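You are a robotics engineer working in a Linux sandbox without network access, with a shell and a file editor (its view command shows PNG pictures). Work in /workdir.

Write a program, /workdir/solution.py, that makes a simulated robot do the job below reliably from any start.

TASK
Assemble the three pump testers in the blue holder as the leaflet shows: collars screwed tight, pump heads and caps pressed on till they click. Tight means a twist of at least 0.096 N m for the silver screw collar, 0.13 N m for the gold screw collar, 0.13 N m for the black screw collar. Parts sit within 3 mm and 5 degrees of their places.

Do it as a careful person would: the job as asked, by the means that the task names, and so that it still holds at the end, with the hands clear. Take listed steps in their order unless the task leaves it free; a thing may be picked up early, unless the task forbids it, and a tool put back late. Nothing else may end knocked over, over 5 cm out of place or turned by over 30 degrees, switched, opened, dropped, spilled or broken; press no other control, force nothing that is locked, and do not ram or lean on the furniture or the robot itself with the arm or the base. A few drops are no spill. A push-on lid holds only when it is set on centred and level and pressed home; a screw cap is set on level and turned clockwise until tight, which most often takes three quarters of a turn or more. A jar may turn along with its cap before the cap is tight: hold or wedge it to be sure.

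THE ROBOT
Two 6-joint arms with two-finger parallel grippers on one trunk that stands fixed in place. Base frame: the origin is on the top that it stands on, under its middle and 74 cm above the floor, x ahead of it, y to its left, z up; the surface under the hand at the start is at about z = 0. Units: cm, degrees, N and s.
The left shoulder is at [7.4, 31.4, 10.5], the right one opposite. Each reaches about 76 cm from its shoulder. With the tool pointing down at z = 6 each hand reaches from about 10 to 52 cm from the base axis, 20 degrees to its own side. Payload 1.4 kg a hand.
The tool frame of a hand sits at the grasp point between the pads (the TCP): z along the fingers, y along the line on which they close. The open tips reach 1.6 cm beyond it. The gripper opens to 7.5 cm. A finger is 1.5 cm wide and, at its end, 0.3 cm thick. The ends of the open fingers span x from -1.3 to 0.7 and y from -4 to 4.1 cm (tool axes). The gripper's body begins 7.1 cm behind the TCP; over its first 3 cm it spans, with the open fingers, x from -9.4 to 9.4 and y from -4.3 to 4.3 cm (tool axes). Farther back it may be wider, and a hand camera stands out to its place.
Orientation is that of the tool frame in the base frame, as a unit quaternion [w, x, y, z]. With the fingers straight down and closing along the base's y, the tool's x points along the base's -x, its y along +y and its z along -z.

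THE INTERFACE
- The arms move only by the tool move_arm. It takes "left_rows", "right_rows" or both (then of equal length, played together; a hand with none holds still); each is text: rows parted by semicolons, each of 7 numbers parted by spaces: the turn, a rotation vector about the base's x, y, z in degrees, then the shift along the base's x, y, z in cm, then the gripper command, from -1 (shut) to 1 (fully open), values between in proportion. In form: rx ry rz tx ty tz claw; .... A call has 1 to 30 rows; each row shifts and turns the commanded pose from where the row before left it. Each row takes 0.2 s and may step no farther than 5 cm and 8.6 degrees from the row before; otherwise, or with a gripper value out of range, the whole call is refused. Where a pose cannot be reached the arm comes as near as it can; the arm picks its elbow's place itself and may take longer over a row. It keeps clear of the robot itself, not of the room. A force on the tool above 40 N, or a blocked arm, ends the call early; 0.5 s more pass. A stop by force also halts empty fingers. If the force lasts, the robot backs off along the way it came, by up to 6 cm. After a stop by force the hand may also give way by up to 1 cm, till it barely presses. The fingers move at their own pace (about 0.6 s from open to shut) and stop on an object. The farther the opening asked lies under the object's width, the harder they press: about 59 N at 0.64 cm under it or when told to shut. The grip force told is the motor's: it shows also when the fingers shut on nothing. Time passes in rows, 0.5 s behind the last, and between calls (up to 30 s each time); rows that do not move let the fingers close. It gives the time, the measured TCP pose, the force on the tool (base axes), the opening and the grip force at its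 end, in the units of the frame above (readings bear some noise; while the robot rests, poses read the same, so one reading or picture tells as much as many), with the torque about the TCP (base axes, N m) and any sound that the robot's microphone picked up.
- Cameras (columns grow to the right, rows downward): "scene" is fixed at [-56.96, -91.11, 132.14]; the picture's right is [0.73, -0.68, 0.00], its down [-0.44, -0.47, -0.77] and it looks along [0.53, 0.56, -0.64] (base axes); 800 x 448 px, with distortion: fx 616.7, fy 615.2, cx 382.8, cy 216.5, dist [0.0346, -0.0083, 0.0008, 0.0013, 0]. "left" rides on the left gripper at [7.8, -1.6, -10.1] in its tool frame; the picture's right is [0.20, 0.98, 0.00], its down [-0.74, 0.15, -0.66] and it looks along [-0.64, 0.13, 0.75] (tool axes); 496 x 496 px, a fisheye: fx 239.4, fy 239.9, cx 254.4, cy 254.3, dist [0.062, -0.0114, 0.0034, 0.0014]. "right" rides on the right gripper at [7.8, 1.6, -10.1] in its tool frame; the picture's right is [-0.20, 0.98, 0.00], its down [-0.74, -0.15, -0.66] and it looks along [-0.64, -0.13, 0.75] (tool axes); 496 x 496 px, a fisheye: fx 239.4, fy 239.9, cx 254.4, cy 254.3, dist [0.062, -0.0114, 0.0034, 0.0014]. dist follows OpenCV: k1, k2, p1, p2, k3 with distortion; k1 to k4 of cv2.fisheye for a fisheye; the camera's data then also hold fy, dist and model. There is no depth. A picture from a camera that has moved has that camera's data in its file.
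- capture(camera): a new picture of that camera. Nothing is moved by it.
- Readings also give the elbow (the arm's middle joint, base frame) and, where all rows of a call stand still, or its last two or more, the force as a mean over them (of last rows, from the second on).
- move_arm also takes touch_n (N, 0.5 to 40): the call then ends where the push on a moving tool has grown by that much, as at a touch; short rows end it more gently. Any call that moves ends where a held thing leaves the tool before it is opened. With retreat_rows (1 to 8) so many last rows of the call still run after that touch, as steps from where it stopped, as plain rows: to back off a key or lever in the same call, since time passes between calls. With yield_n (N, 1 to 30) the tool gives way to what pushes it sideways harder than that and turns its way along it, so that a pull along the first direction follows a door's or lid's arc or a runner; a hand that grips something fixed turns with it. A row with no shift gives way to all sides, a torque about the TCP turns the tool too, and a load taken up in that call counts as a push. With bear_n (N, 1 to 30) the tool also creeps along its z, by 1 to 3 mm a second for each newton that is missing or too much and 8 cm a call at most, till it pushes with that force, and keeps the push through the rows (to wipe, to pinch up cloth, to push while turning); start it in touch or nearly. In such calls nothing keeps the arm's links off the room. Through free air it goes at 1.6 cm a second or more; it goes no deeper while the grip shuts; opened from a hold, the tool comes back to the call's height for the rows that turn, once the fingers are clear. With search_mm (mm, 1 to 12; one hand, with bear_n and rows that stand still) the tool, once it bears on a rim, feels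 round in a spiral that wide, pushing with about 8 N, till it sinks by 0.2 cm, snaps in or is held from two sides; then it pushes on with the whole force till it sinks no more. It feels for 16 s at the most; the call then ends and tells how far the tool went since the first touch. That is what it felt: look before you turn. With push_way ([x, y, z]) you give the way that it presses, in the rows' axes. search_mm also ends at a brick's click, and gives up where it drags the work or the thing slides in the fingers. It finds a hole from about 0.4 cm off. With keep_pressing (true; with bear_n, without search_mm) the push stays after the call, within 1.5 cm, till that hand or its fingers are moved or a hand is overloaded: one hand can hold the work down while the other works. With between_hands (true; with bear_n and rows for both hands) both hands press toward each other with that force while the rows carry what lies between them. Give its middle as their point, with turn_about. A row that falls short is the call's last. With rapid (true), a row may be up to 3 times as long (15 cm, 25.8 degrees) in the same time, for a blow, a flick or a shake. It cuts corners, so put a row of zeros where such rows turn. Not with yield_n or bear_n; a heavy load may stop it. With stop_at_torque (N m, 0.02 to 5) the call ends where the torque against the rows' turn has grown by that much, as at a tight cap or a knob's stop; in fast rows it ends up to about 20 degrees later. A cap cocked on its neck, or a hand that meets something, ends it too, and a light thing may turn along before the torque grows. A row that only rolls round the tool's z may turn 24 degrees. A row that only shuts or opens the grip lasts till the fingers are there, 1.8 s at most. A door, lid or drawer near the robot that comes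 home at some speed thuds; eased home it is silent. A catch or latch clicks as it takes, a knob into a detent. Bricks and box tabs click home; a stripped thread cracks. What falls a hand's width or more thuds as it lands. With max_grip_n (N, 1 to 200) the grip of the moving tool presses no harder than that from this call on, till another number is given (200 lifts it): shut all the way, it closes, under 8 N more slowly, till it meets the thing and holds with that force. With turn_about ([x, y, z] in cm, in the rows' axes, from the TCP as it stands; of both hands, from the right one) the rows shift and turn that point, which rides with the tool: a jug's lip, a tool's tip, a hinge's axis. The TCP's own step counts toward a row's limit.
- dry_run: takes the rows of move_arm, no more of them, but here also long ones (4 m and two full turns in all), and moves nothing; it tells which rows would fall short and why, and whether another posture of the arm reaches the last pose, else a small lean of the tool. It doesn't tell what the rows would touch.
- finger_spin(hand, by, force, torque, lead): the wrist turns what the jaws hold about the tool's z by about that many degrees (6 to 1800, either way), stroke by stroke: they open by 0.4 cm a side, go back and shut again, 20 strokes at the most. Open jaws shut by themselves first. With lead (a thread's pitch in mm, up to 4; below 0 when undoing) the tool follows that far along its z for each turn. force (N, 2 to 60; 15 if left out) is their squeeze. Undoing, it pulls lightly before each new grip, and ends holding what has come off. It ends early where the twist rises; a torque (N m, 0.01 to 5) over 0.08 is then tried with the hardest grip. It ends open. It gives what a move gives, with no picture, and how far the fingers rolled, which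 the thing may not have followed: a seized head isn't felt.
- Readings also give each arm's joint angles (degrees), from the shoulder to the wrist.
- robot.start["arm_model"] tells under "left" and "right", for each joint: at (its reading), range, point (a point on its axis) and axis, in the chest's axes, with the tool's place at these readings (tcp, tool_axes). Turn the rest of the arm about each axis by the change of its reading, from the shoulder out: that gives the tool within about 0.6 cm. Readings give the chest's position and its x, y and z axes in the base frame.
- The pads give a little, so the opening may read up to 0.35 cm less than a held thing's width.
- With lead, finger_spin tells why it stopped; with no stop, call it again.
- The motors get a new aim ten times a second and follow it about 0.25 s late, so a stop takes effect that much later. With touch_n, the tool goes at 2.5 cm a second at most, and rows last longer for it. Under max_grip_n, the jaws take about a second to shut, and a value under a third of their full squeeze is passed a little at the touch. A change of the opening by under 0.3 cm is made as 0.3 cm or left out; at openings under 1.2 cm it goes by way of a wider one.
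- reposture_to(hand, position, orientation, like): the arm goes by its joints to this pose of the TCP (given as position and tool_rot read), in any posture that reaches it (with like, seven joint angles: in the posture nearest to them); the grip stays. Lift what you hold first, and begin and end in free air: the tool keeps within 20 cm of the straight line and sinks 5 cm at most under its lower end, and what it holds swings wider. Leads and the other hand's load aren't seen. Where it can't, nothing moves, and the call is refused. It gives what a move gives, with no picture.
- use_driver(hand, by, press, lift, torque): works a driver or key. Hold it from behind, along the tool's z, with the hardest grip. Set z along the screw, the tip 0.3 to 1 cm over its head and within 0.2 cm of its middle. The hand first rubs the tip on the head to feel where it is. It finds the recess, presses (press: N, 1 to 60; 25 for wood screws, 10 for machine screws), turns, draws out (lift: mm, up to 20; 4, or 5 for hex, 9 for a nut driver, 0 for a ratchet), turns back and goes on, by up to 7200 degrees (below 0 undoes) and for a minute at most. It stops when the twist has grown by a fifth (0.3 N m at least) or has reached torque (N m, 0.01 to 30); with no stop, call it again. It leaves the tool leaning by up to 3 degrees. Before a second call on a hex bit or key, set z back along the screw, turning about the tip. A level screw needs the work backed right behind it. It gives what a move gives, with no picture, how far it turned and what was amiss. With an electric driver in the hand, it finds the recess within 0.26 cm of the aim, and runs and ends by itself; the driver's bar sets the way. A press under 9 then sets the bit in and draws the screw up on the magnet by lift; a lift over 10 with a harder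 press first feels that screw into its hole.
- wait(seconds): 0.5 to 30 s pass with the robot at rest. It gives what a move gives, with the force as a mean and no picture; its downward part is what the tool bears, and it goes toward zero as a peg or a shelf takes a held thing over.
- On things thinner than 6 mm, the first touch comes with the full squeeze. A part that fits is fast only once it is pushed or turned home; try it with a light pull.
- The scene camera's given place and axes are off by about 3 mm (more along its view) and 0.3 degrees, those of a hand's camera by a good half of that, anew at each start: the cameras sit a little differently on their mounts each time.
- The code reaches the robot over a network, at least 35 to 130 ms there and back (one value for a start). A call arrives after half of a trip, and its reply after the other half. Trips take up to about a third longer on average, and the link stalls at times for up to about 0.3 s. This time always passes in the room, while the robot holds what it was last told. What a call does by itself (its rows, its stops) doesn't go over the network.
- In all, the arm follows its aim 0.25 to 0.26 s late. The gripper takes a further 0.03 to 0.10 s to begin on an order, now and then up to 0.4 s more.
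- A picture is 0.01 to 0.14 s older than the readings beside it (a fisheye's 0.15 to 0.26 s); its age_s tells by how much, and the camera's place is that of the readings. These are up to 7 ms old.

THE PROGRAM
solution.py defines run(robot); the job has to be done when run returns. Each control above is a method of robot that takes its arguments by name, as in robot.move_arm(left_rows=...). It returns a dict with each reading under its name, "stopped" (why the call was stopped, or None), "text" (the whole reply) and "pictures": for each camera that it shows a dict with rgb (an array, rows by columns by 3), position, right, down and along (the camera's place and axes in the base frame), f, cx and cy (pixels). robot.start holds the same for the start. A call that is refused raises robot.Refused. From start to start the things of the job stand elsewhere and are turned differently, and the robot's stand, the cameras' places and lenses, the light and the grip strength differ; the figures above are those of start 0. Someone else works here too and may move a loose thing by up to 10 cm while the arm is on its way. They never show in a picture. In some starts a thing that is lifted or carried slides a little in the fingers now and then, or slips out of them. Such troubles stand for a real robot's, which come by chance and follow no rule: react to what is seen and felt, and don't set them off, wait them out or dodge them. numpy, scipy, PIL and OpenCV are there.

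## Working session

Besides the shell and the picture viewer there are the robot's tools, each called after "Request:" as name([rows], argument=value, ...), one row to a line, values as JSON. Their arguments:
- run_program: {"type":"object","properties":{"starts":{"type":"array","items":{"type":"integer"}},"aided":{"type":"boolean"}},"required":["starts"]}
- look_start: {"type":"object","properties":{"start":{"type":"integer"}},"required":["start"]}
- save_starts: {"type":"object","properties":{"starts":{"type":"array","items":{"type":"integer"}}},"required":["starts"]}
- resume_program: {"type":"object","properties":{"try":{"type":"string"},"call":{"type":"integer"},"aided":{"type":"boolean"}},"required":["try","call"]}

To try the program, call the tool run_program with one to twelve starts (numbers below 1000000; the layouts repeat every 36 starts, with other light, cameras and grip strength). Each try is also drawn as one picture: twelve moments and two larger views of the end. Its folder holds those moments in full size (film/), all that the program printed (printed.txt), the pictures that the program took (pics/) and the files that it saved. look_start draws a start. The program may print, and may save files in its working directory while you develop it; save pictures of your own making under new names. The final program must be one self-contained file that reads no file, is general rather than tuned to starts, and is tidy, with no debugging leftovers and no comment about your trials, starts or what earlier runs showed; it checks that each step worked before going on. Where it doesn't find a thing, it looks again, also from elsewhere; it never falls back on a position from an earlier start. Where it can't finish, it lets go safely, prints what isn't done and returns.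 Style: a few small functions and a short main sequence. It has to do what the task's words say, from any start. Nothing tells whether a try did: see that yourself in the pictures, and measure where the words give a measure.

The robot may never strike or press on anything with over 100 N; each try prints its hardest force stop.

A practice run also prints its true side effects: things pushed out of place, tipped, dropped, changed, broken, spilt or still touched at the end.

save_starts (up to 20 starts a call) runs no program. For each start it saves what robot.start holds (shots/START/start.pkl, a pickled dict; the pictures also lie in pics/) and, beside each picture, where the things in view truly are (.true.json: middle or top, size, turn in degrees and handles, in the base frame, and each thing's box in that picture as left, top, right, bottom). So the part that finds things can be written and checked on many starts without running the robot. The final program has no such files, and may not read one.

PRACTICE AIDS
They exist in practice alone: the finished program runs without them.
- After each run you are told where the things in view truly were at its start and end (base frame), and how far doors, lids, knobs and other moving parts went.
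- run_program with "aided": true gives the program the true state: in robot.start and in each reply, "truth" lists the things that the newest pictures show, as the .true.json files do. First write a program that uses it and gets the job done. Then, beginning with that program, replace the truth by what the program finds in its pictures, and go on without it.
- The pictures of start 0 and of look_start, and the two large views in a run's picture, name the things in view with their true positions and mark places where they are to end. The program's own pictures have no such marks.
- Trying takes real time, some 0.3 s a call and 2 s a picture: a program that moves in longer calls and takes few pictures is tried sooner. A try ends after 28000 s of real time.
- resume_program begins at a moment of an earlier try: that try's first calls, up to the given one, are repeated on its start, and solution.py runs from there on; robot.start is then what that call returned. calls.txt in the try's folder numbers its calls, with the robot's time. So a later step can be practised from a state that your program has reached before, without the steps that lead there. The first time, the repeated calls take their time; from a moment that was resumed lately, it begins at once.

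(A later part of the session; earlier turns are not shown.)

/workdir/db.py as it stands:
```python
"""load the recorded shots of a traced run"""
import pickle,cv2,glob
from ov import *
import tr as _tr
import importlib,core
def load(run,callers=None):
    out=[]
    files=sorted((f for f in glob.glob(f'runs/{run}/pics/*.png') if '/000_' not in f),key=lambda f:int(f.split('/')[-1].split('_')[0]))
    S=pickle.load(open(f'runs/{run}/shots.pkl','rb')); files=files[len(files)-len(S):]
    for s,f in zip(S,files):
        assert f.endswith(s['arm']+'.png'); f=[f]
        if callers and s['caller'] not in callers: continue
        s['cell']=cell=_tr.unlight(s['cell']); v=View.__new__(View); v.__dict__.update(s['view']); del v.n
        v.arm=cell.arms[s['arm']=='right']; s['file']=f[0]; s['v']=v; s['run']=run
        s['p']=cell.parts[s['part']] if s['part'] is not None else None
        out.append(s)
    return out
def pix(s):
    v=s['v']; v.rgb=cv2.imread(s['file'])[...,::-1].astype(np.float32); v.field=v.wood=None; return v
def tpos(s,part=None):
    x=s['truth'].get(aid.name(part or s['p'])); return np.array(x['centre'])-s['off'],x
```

```bash
cd /workdir; for s in 163 172 173 164 170; do echo == $s; grep -E "DROP|FOUNDAS|Trying|GIVE|PICK|DONE" runs/045_start$s/trace.txt | cut -c1-210; done; cat eps.py | head -60
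```

```text
== 163
[124 143] PICK cleanser bottle right at [ 30.5  -15.67   5.3 ] grasp 0 pitch 15 spin 270 score 0.99  T-B [-0.18 -0.05  0.  ] tilt 0/0
[137 193] DROP cleanser bottle row 4/11 from [32.97 -2.1  15.88] w 0.0
[137 193] Trying again: the cleanser bottle slipped out of the fingers.
[206 261] FOUNDAS cleanser bottle [ 27.91 -14.91   2.1 ] [-0.45 -0.89 -0.  ] true [ 27.92 -14.82   2.1 ] tilt 90 yaw 65.0 z [0.0, 4.2]
[206 261] PICK cleanser bottle right at [ 27.91 -14.91   2.1 ] grasp 0 pitch -90 spin 270 score 0.37 RELAY [ 20.7  -31.42   2.1 ] T-B [0.01 0.09 0.  ] tilt 90/90
[229 321] PICK cleanser bottle right at [ 20.77 -31.41   2.1 ] grasp 0 pitch 50 spin 90 score 0.56  T-B [-0.25 -0.11 -0.  ] tilt 90/90
[277 411] DONE cleanser bottle hops 0 time 90 T-B [-0.01 -0.    0.  ] tilt 0/0
[277 411] PICK serum bottle left at [ 20.5  -17.92   4.1 ] grasp 0 pitch 20 spin 180 score 0.94  T-B [-0.18  0.    0.  ] tilt 0/0
[295 449] DROP serum bottle row 10/16 from [30.81 16.65 15.72] w 0.0
[295 449] Trying again: the serum bottle slipped out of the fingers.
[330 484] FOUNDAS serum bottle [43.1  14.33  1.5 ] [-0.85 -0.52  0.  ] true [43.02 14.38  1.7 ] tilt 93 yaw -57.0 z [-0.1, 3.6]
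[330 484] PICK serum bottle left at [43.1  14.33  1.5 ] grasp 1 pitch 80 spin 202 score 0.03 RELAY [16.07 55.55  1.5 ] T-B [-0.08  0.04  0.2 ] tilt 93/90
[340 536] Trying again: the serum bottle is not reached by the fingers.
[342 540] Trying again: no free way for the left arm.
[391 606] FOUNDAS serum bottle [43.09 14.47  1.5 ] [-0.83 -0.56  0.  ] true [43.02 14.38  1.7 ] tilt 93 yaw -57.0 z [-0.1, 3.6]
[391 606] PICK serum bottle left at [43.09 14.47  1.5 ] grasp 1 pitch 85 spin 202 score 0.05 RELAY [ 32.62 -13.19   1.5 ] T-B [-0.07 -0.09  0.2 ] tilt 93/90
[401 638] Trying again: the serum bottle is not reached by the fingers.
[403 642] Trying again: no free way for the left arm.
[436 675] FOUNDAS serum bottle [43.41 14.54  1.5 ] [-0.85 -0.53 -0.  ] true [43.52 14.48  1.8 ] tilt 93 yaw -57.0 z [-0.1, 3.6]
[436 675] PICK serum bottle left at [43.41 14.54  1.5 ] grasp 1 pitch 85 spin 195 score 0.03 RELAY [23.05 51.68  1.5 ] T-B [ 0.11 -0.06  0.3 ] tilt 93/90
[446 724] Trying again: the serum bottle is not reached by the fingers.
[448 728] Trying again: no free way for the left arm.
[493 779] FOUNDAS serum bottle [43.69 14.04  1.5 ] [-0.9  -0.43  0.  ] true [43.82 14.08  1.7 ] tilt 92 yaw -64.0 z [0.0, 3.5]
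[493 779] PICK serum bottle right at [43.69 14.04  1.5 ] grasp 0 pitch -55 spin 180 score 0.24  T-B [0.13 0.04 0.2 ] tilt 92/90
[539 873] DONE serum bottle hops 0 time 94 T-B [0.01 0.   0.  ] tilt 0/0
[539 873] PICK foundation bottle right at [ 33.25 -39.67   4.6 ] grasp 0 pitch 25 spin 270 score 0.87  T-B [-0.03  0.05  0.  ] tilt 0/0
[552 900] DROP foundation bottle row 15/22 from [30.79  8.35 22.09] w 0.03
[552 900] Trying again: the foundation bottle slipped out of the fingers.
[617 965] FOUNDAS foundation bottle [16.34 12.34  1.75] [-0.95  0.31 -0.  ] true [16.42 12.28  1.8 ] tilt 90 yaw 162.0 z [0.0, 3.5]
[632 991] PICK foundation bottle left at [16.34 12.34  1.75] grasp 3 pitch -90 spin 90 score 0.36 RELAY [16.4  53.74  1.75] T-B [ 0.08 -0.07  0.05] tilt 90/90
[654 1033] PICK foundation bottle left at [16.43 53.92  1.75] grasp 0 pitch 50 spin 270 score 0.56  T-B [-0.11 -0.14  0.05] tilt 90/90
[701 1108] DONE foundation bottle hops 1 time 75 T-B [0. 0. 0.] tilt 0/0
== 172
[129 188] PICK serum bottle left at [17.25  2.03  4.1 ] grasp 0 pitch 15 spin 90 score 0.99  T-B [0.07 0.2  0.  ] tilt 0/0
[142 212] DROP serum bottle row 5/8 from [32.57 16.77 11.29] w 0.0
[142 212] Trying again: the serum bottle slipped out of the fingers.
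[157 226] FOUNDAS serum bottle [28.98 19.3   4.71] [ 0.07  1.   -0.02] true [28.82 19.33  4.7 ] tilt 90 yaw -25.0 z [3.2, 6.2]
[157 226] PICK serum bottle left at [28.98 19.3   4.71] grasp 1 pitch 65 spin 90 score 0.41 RELAY [ 19.69 -13.97   4.1 ] T-B [-0.16  0.03 -0.01] tilt 90/91
[178 284] PICK serum bottle left at [ 19.69 -14.24   4.1 ] grasp 0 pitch 15 spin 90 score 0.99  T-B [-0.36  0.27  0.  ] tilt 0/0
[221 359] DONE serum bottle hops 0 time 75 T-B [0.02 0.   0.  ] tilt 0/0
[224 359] PICK foundation bottle right at [ 38.   -33.97   4.6 ] grasp 0 pitch 20 spin 270 score 0.94  T-B [-0.08  0.    0.  ] tilt 0/0
[239 386] DROP foundation bottle row 10/17 from [37.71 -1.49 14.72] w 0.0
[239 386] Trying again: the foundation bottle slipped out of the fingers.
[322 482] FOUNDAS foundation bottle [ 40.11 -20.49   1.75] [ 0.42 -0.91 -0.  ] true [ 40.12 -20.47   1.8 ] tilt 90 yaw -65.0 z [0.0, 3.5]
[322 482] PICK foundation bottle right at [ 40.11 -20.49   1.75] grasp 4 pitch -90 spin 90 score 0.18 RELAY [ 26.08 -32.18   1.75] T-B [0.01 0.02 0.05] tilt 90/90
[343 530] PICK foundation bottle right at [ 26.19 -32.06   1.75] grasp 0 pitch 55 spin 270 score 0.47  T-B [ 0.03 -0.01  0.05] tilt 90/90
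[388 609] DONE foundation bottle hops 1 time 80 T-B [0.  0.1 0. ] tilt 0/0
[391 616] PICK cleanser bottle left at [  9.75 -10.72   5.3 ] grasp 0 pitch 15 spin 270 score 0.99  T-B [-0.13  0.35  0.  ] tilt 0/0
[401 638] Trying again: the cleanser bottle is not reached by the fingers.
[406 647] PICK cleanser bottle right at [  9.62 -10.66   5.3 ] grasp 0 pitch 15 spin 90 score 0.81  T-B [ 6.9  -0.71 -3.2 ] tilt 90/0
[410 653] Trying again: the cleanser bottle is not where it was.
[431 673] FOUNDAS cleanser bottle [ 16.83 -11.46   2.1 ] [ 0.99 -0.13  0.  ] true [ 16.52 -11.37   2.1 ] tilt 90 yaw -97.0 z [0.0, 4.2]
[438 687] PICK cleanser bottle right at [ 16.83 -11.46   2.1 ] grasp 0 pitch 60 spin 180 score 0.41  T-B [-0.31  0.09  0.  ] tilt 90/90
[452 718] DROP cleanser bottle row 1/18 from [ 24.4  -10.05   8.12] w 0.0
[452 718] Trying again: the cleanser bottle slipped out of the fingers.
[467 734] FOUNDAS cleanser bottle [ 19.05 -11.04   2.1 ] [1.   0.07 0.  ] true [ 18.92 -11.07   2.1 ] tilt 90 yaw -86.0 z [0.0, 4.2]
[474 744] PICK cleanser bottle left at [ 19.05 -11.04   2.1 ] grasp 1 pitch 75 spin 352 score 0.38 RELAY [ 30.96 -32.88   5.3 ] T-B [-0.13 -0.03  0.  ] tilt 90/90
[485 777] Trying again: the cleanser bottle is not reached by the fingers.
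[505 806] FOUNDAS cleanser bottle [ 19.06 -11.31   2.1 ] [ 1.    0.05 -0.  ] true [ 18.82 -11.17   2.1 ] tilt 90 yaw -87.0 z [0.0, 4.2]
[513 820] PICK cleanser bottle right at [ 19.06 -11.31   2.1 ] grasp 0 pitch 95 spin 180 score 0.31 RELAY [ 18.36 -26.95   2.1 ] T-B [-0.24  0.14  0.  ] tilt 90/90
[535 864] PICK cleanser bottle right at [ 18.55 -26.94   2.1 ] grasp 0 pitch 55 spin 180 score 0.47  T-B [-0.03 -0.03 -0.  ] tilt 90/90
[580 940] DONE cleanser bottle hops 0 time 76 T-B [0.08 0.1  0.  ] tilt 0/0
== 173
[124 141] PICK serum bottle right at [ 19.   -49.68   4.1 ] grasp 0 pitch 15 spin 90 score 0.99  T-B [-0.03  0.1   0.  ] tilt 0/0
[137 194] DROP serum bottle row 13/30 from [ 30.35 -33.03  13.3 ] w 0.0
[137 194] Trying again: the serum bottle slipped out of the fingers.
[172 225] FOUNDAS serum bottle [ 21.89 -40.01   1.5 ] [-0.94 -0.34 -0.  ] true [ 21.97 -39.88   1.5 ] tilt 90 yaw -71.0 z [0.0, 3.0]
[190 225] PICK serum bottle right at [ 21.89 -40.01   1.5 ] grasp 2 pitch -45 spin 180 score 0.45 RELAY [ 17.95 -56.47   4.1 ] T-B [0.08 0.13 0.  ] tilt 90/90
[212 287] PICK serum bottle right at [ 18.   -56.57   4.1 ] grasp 0 pitch 15 spin 0 score 0.99  T-B [ 0.27 -0.21  0.  ] tilt 0/0
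[252 359] DONE serum bottle hops 0 time 72 T-B [0.01 0.1  0.  ] tilt 0/0
[252 359] PICK foundation bottle right at [ 21.75 -33.68   4.6 ] grasp 0 pitch 15 spin 180 score 0.99  T-B [-0.18  0.1   0.  ] tilt 0/0
[265 381] DROP foundation bottle row 2/12 from [ 25.15 -29.06  17.64] w 0.05
[265 381] Trying again: the foundation bottle slipped out of the fingers.
[300 413] FOUNDAS foundation bottle [ 21.76 -39.1    1.75] [-0.38 -0.93  0.  ] true [ 21.67 -38.98   1.8 ] tilt 90 yaw 157.0 z [0.0, 3.5]
[300 413] PICK foundation bottle right at [ 21.76 -39.1    1.75] grasp 0 pitch 50 spin 0 score 0.56  T-B [-0.1   0.12  0.05] tilt 90/90
[345 495] DONE foundation bottle hops 1 time 82 T-B [0. 0. 0.] tilt 0/0
[345 495] PICK cleanser bottle right at [ 32.5  -60.93   5.3 ] grasp 0 pitch 15 spin 180 score 0.99  T-B [-0.23  0.15  0.  ] tilt 0/0
[359 521] DROP cleanser bottle row 6/14 from [ 35.54 -31.94  17.89] w 0.0
[359 521] Trying again: the cleanser bottle slipped out of the fingers.
[402 566] FOUNDAS cleanser bottle [ 23.51 -41.46   2.1 ] [-0.86  0.51  0.  ] true [ 23.47 -41.38   2.1 ] tilt 90 yaw -31.0 z [0.0, 4.2]
[405 566] PICK cleanser bottle right at [ 23.51 -41.46   2.1 ] grasp 0 pitch -90 spin 90 score 0.35 RELAY [ 21.6  -35.14   2.1 ] T-B [-0.04  0.08 -0.  ] tilt 90/90
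[426 615] PICK cleanser bottle right at [ 21.74 -35.11   2.1 ] grasp 0 pitch 50 spin 270 score 0.53  T-B [ 0.13 -0.17  0.  ] tilt 90/90
[436 638] Trying again: the cleanser bottle is not reached by the fingers.
[438 642] Trying again: no free way for the right arm.
[451 657] FOUNDAS cleanser bottle [ 21.99 -35.37   2.1 ] [-0.17 -0.99  0.  ] true [ 21.87 -35.28   2.1 ] tilt 90 yaw 80.0 z [0.0, 4.2]
[454 657] PICK cleanser bottle right at [ 21.99 -35.37   2.1 ] grasp 0 pitch 60 spin 90 score 0.42  T-B [-0.12  0.09  0.  ] tilt 90/90
[526 793] DONE cleanser bottle hops 4 time 136 T-B [-0.01 -0.    0.  ] tilt 0/0
== 164
[124 145] PICK foundation bottle right at [ 32.   -23.11   4.6 ] grasp 0 pitch 15 spin 270 score 0.99  T-B [0.02 0.05 0.  ] tilt 0/0
[137 197] DROP foundation bottle row 15/21 from [32.97  2.99 14.52] w 0.0
[137 197] Trying again: the foundation bottle slipped out of the fingers.
[166 227] FOUNDAS foundation bottle [ 26.32 -12.82   1.75] [-0.94 -0.35 -0.  ] true [ 26.52 -12.96   1.8 ] tilt 90 yaw -70.0 z [0.0, 3.5]
[181 256] PICK foundation bottle left at [ 26.32 -12.82   1.75] grasp 1 pitch 70 spin 7 score 0.16 RELAY [ 34.02 -22.96   4.6 ] T-B [ 0.19 -0.14  0.05] tilt 90/90
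[205 306] PICK foundation bottle right at [ 34.12 -23.18   4.6 ] grasp 0 pitch 15 spin 90 score 0.99  T-B [-0.1   0.02  0.  ] tilt 0/0
[250 385] DONE foundation bottle hops 0 time 79 T-B [0. 0. 0.] tilt 0/0
[250 385] PICK cleanser bottle left at [21.    8.64  5.3 ] grasp 0 pitch 15 spin 180 score 0.99  T-B [-0.28  0.1   0.  ] tilt 0/0
[266 416] DROP cleanser bottle row 5/10 from [28.03  0.02 15.32] w 0.0
[266 416] Trying again: the cleanser bottle slipped out of the fingers.
[297 452] FOUNDAS cleanser bottle [10.53  0.8   2.1 ] [-0.95 -0.32 -0.  ] true [10.52  0.64  2.1 ] tilt 90 yaw -162.0 z [0.0, 4.2]
[300 462] PICK cleanser bottle left at [10.53  0.8   2.1 ] grasp 3 pitch 115 spin 90 score 0.29 RELAY [ 17.81 -20.04   2.1 ] T-B [-0.02 -0.16  0.  ] tilt 90/90
[333 516] PICK cleanser bottle right at [ 17.78 -20.1    2.1 ] grasp 0 pitch 55 spin 90 score 0.47  T-B [-0.36  0.05 -0.  ] tilt 90/90
[384 601] DONE cleanser bottle hops 0 time 85 T-B [0.01 0.1  0.  ] tilt 0/0
[388 608] PICK serum bottle right at [ 25.   -31.61   4.1 ] grasp 0 pitch 0 spin 90 score 0.60 RELAY [ 16.53 -16.58   4.1 ] T-B [0.22 0.05 0.  ] tilt 0/0
[412 657] PICK serum bottle left at [ 16.66 -16.5    4.1 ] grasp 0 pitch 15 spin 0 score 0.99  T-B [-0.04 -0.06  0.  ] tilt 0/0
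[427 685] DROP serum bottle row 7/15 from [25.88 10.32 19.77] w 0.0
[427 685] Trying again: the serum bottle slipped out of the fingers.
[448 716] FOUNDAS serum bottle [19.09  0.91  1.5 ] [-0.79  0.61  0.  ] true [19.22  0.94  1.5 ] tilt 90 yaw -36.0 z [0.0, 3.0]
[461 727] PICK serum bottle left at [19.09  0.91  1.5 ] grasp 0 pitch -55 spin 270 score 0.52 RELAY [22.31 51.92  4.1 ] T-B [ 0.13  0.03 -0.  ] tilt 90/90
[483 772] PICK serum bottle left at [22.45 51.98  4.1 ] grasp 0 pitch 15 spin 90 score 0.99  T-B [-0.04 -0.14  0.  ] tilt 0/0
[524 838] DONE serum bottle hops 0 time 66 T-B [0.09 0.   0.  ] tilt 0/0
== 170
[127 181] PICK serum bottle left at [22.75 -3.35  4.1 ] grasp 0 pitch 15 spin 180 score 0.99  T-B [-0.16  0.    0.  ] tilt 0/0
[140 206] DROP serum bottle row 11/15 from [30.68 26.62 11.52] w 0.0
[140 206] Trying again: the serum bottle slipped out of the fingers.
[179 249] FOUNDAS serum bottle [15.01 19.8   1.5 ] [ 1.   -0.06 -0.  ] true [14.99 19.75  1.5 ] tilt 90 yaw -94.0 z [0.0, 3.0]
[192 249] PICK serum bottle left at [15.01 19.8   1.5 ] grasp 1 pitch 75 spin 0 score 0.29 RELAY [16.87 56.38  1.5 ] T-B [-0.02 -0.05  0.  ] tilt 90/90
[213 310] PICK serum bottle left at [16.98 56.51  1.5 ] grasp 0 pitch 50 spin 0 score 0.56  T-B [-0.19  0.14 -0.  ] tilt 90/90
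[260 396] DONE serum bottle hops 0 time 85 T-B [0.12 0.   0.  ] tilt 0/0
[261 396] PICK foundation bottle left at [12.25 -8.6   4.6 ] grasp 0 pitch 15 spin 90 score 0.99  T-B [-0.36  0.15  0.  ] tilt 0/0
[275 421] DROP foundation bottle row 3/12 from [26.13  3.76 14.15] w 0.0
[275 421] Trying again: the foundation bottle slipped out of the fingers.
[310 455] FOUNDAS foundation bottle [27.79 -1.91  1.75] [ 1.   -0.01 -0.  ] true [27.69 -1.85  1.8 ] tilt 90 yaw 90.0 z [0.0, 3.5]
[310 455] PICK foundation bottle left at [27.79 -1.91  1.75] grasp 4 pitch 95 spin 180 score 0.35 RELAY [26.41 62.76  1.75] T-B [-0.09  0.06  0.05] tilt 90/90
[314 477] Trying again: the foundation bottle is not where it was.
[347 512] FOUNDAS foundation bottle [19.2  -2.84  1.75] [1.   0.02 0.  ] true [19.19 -2.85  1.8 ] tilt 90 yaw 92.0 z [0.0, 3.5]
[347 512] PICK cleanser bottle left at [36.  -4.6  5.3] grasp 0 pitch 15 spin 180 score 0.99  T-B [-0.21  0.05  0.  ] tilt 0/0
[360 540] DROP cleanser bottle row 3/8 from [30.97  8.54 14.69] w 0.07
[360 540] Trying again: the cleanser bottle slipped out of the fingers.
[395 576] FOUNDAS cleanser bottle [37.55 -4.56  2.1 ] [ 0.41 -0.91 -0.  ] true [37.49 -4.65  2.1 ] tilt 90 yaw -156.0 z [0.0, 4.2]
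[395 576] PICK cleanser bottle left at [37.55 -4.56  2.1 ] grasp 4 pitch 90 spin 0 score 0.28 RELAY [21.66 58.9   2.1 ] T-B [-0.05 -0.09  0.  ] tilt 90/90
[418 634] PICK cleanser bottle left at [21.61 59.02  2.1 ] grasp 0 pitch 60 spin 0 score 0.43  T-B [-0.02 -0.06 -0.  ] tilt 90/90
[461 704] DONE cleanser bottle hops 0 time 69 T-B [ 0.08 -0.    0.  ] tilt 0/0
[462 704] PICK foundation bottle left at [19.2  -2.84  1.75] grasp 2 pitch 65 spin 0 score 0.40 RELAY [24.82 62.83  4.6 ] T-B [-0.01 -0.01  0.05] tilt 90/90
[485 767] PICK foundation bottle left at [24.92 63.12  4.6 ] grasp 0 pitch 15 spin 0 score 0.99  T-B [0.37 0.03 0.  ] tilt 0/0
[529 837] DONE foundation bottle hops 0 time 70 T-B [0. 0. 0.] tilt 0/0
"""drop episodes of harness runs: the first views of each search"""
import db,re,glob,pickle,sys,cv2,aid
from db import *
np.set_printoptions(precision=2,suppress=True,linewidth=200)
def episodes(run):
    S=db.load(run); L=open(f'runs/{run}/trace.txt').read().split('\n'); out=[]
    for i,l in enumerate(L):
        if m:=re.match(r'\[(\d+) \d+\] DROP (\w+ \w+) .* from \[(.*)\]',l):
            n=int(m[1]); end=next((int(x.split()[0][1:]) for x in L[i:] if re.search('FOUND|GIVE|PICK',x)),10**9)
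            shots=[s for s in S if n<s['n']<=end and s['caller']=='survey']
            if not shots: continue
            cell=shots[0]['cell']; part=next(p for p in cell.parts if str(p)==m[2])
            for s in shots: s['v'].arm=cell.arms[s['arm']=='right']
            T=[s['truth'][aid.name(part)] for s in shots if s['truth'][aid.name(part)]['n']>n+3]
            if not T: print('never seen',run,part); continue
            x=T[min(3,len(T)-1)]
            out.append(dict(run=run,n=n,name=m[2],cell=cell,part=part,shots=shots,true=x,centre=np.array(x['centre'])-shots[0]['off']))
    return out
def views(e,k=99): return [db.pix(s) for s in e['shots'][:k]]
def free(e):
    for s in e['shots']: s['v'].rgb=s['v'].field=None
def all_eps(pat):
    for d in sorted(glob.glob(f'runs/{pat}*/shots.pkl')):
        try: yield from episodes(d.split('/')[1])
        except AssertionError: print('bad',d)
```

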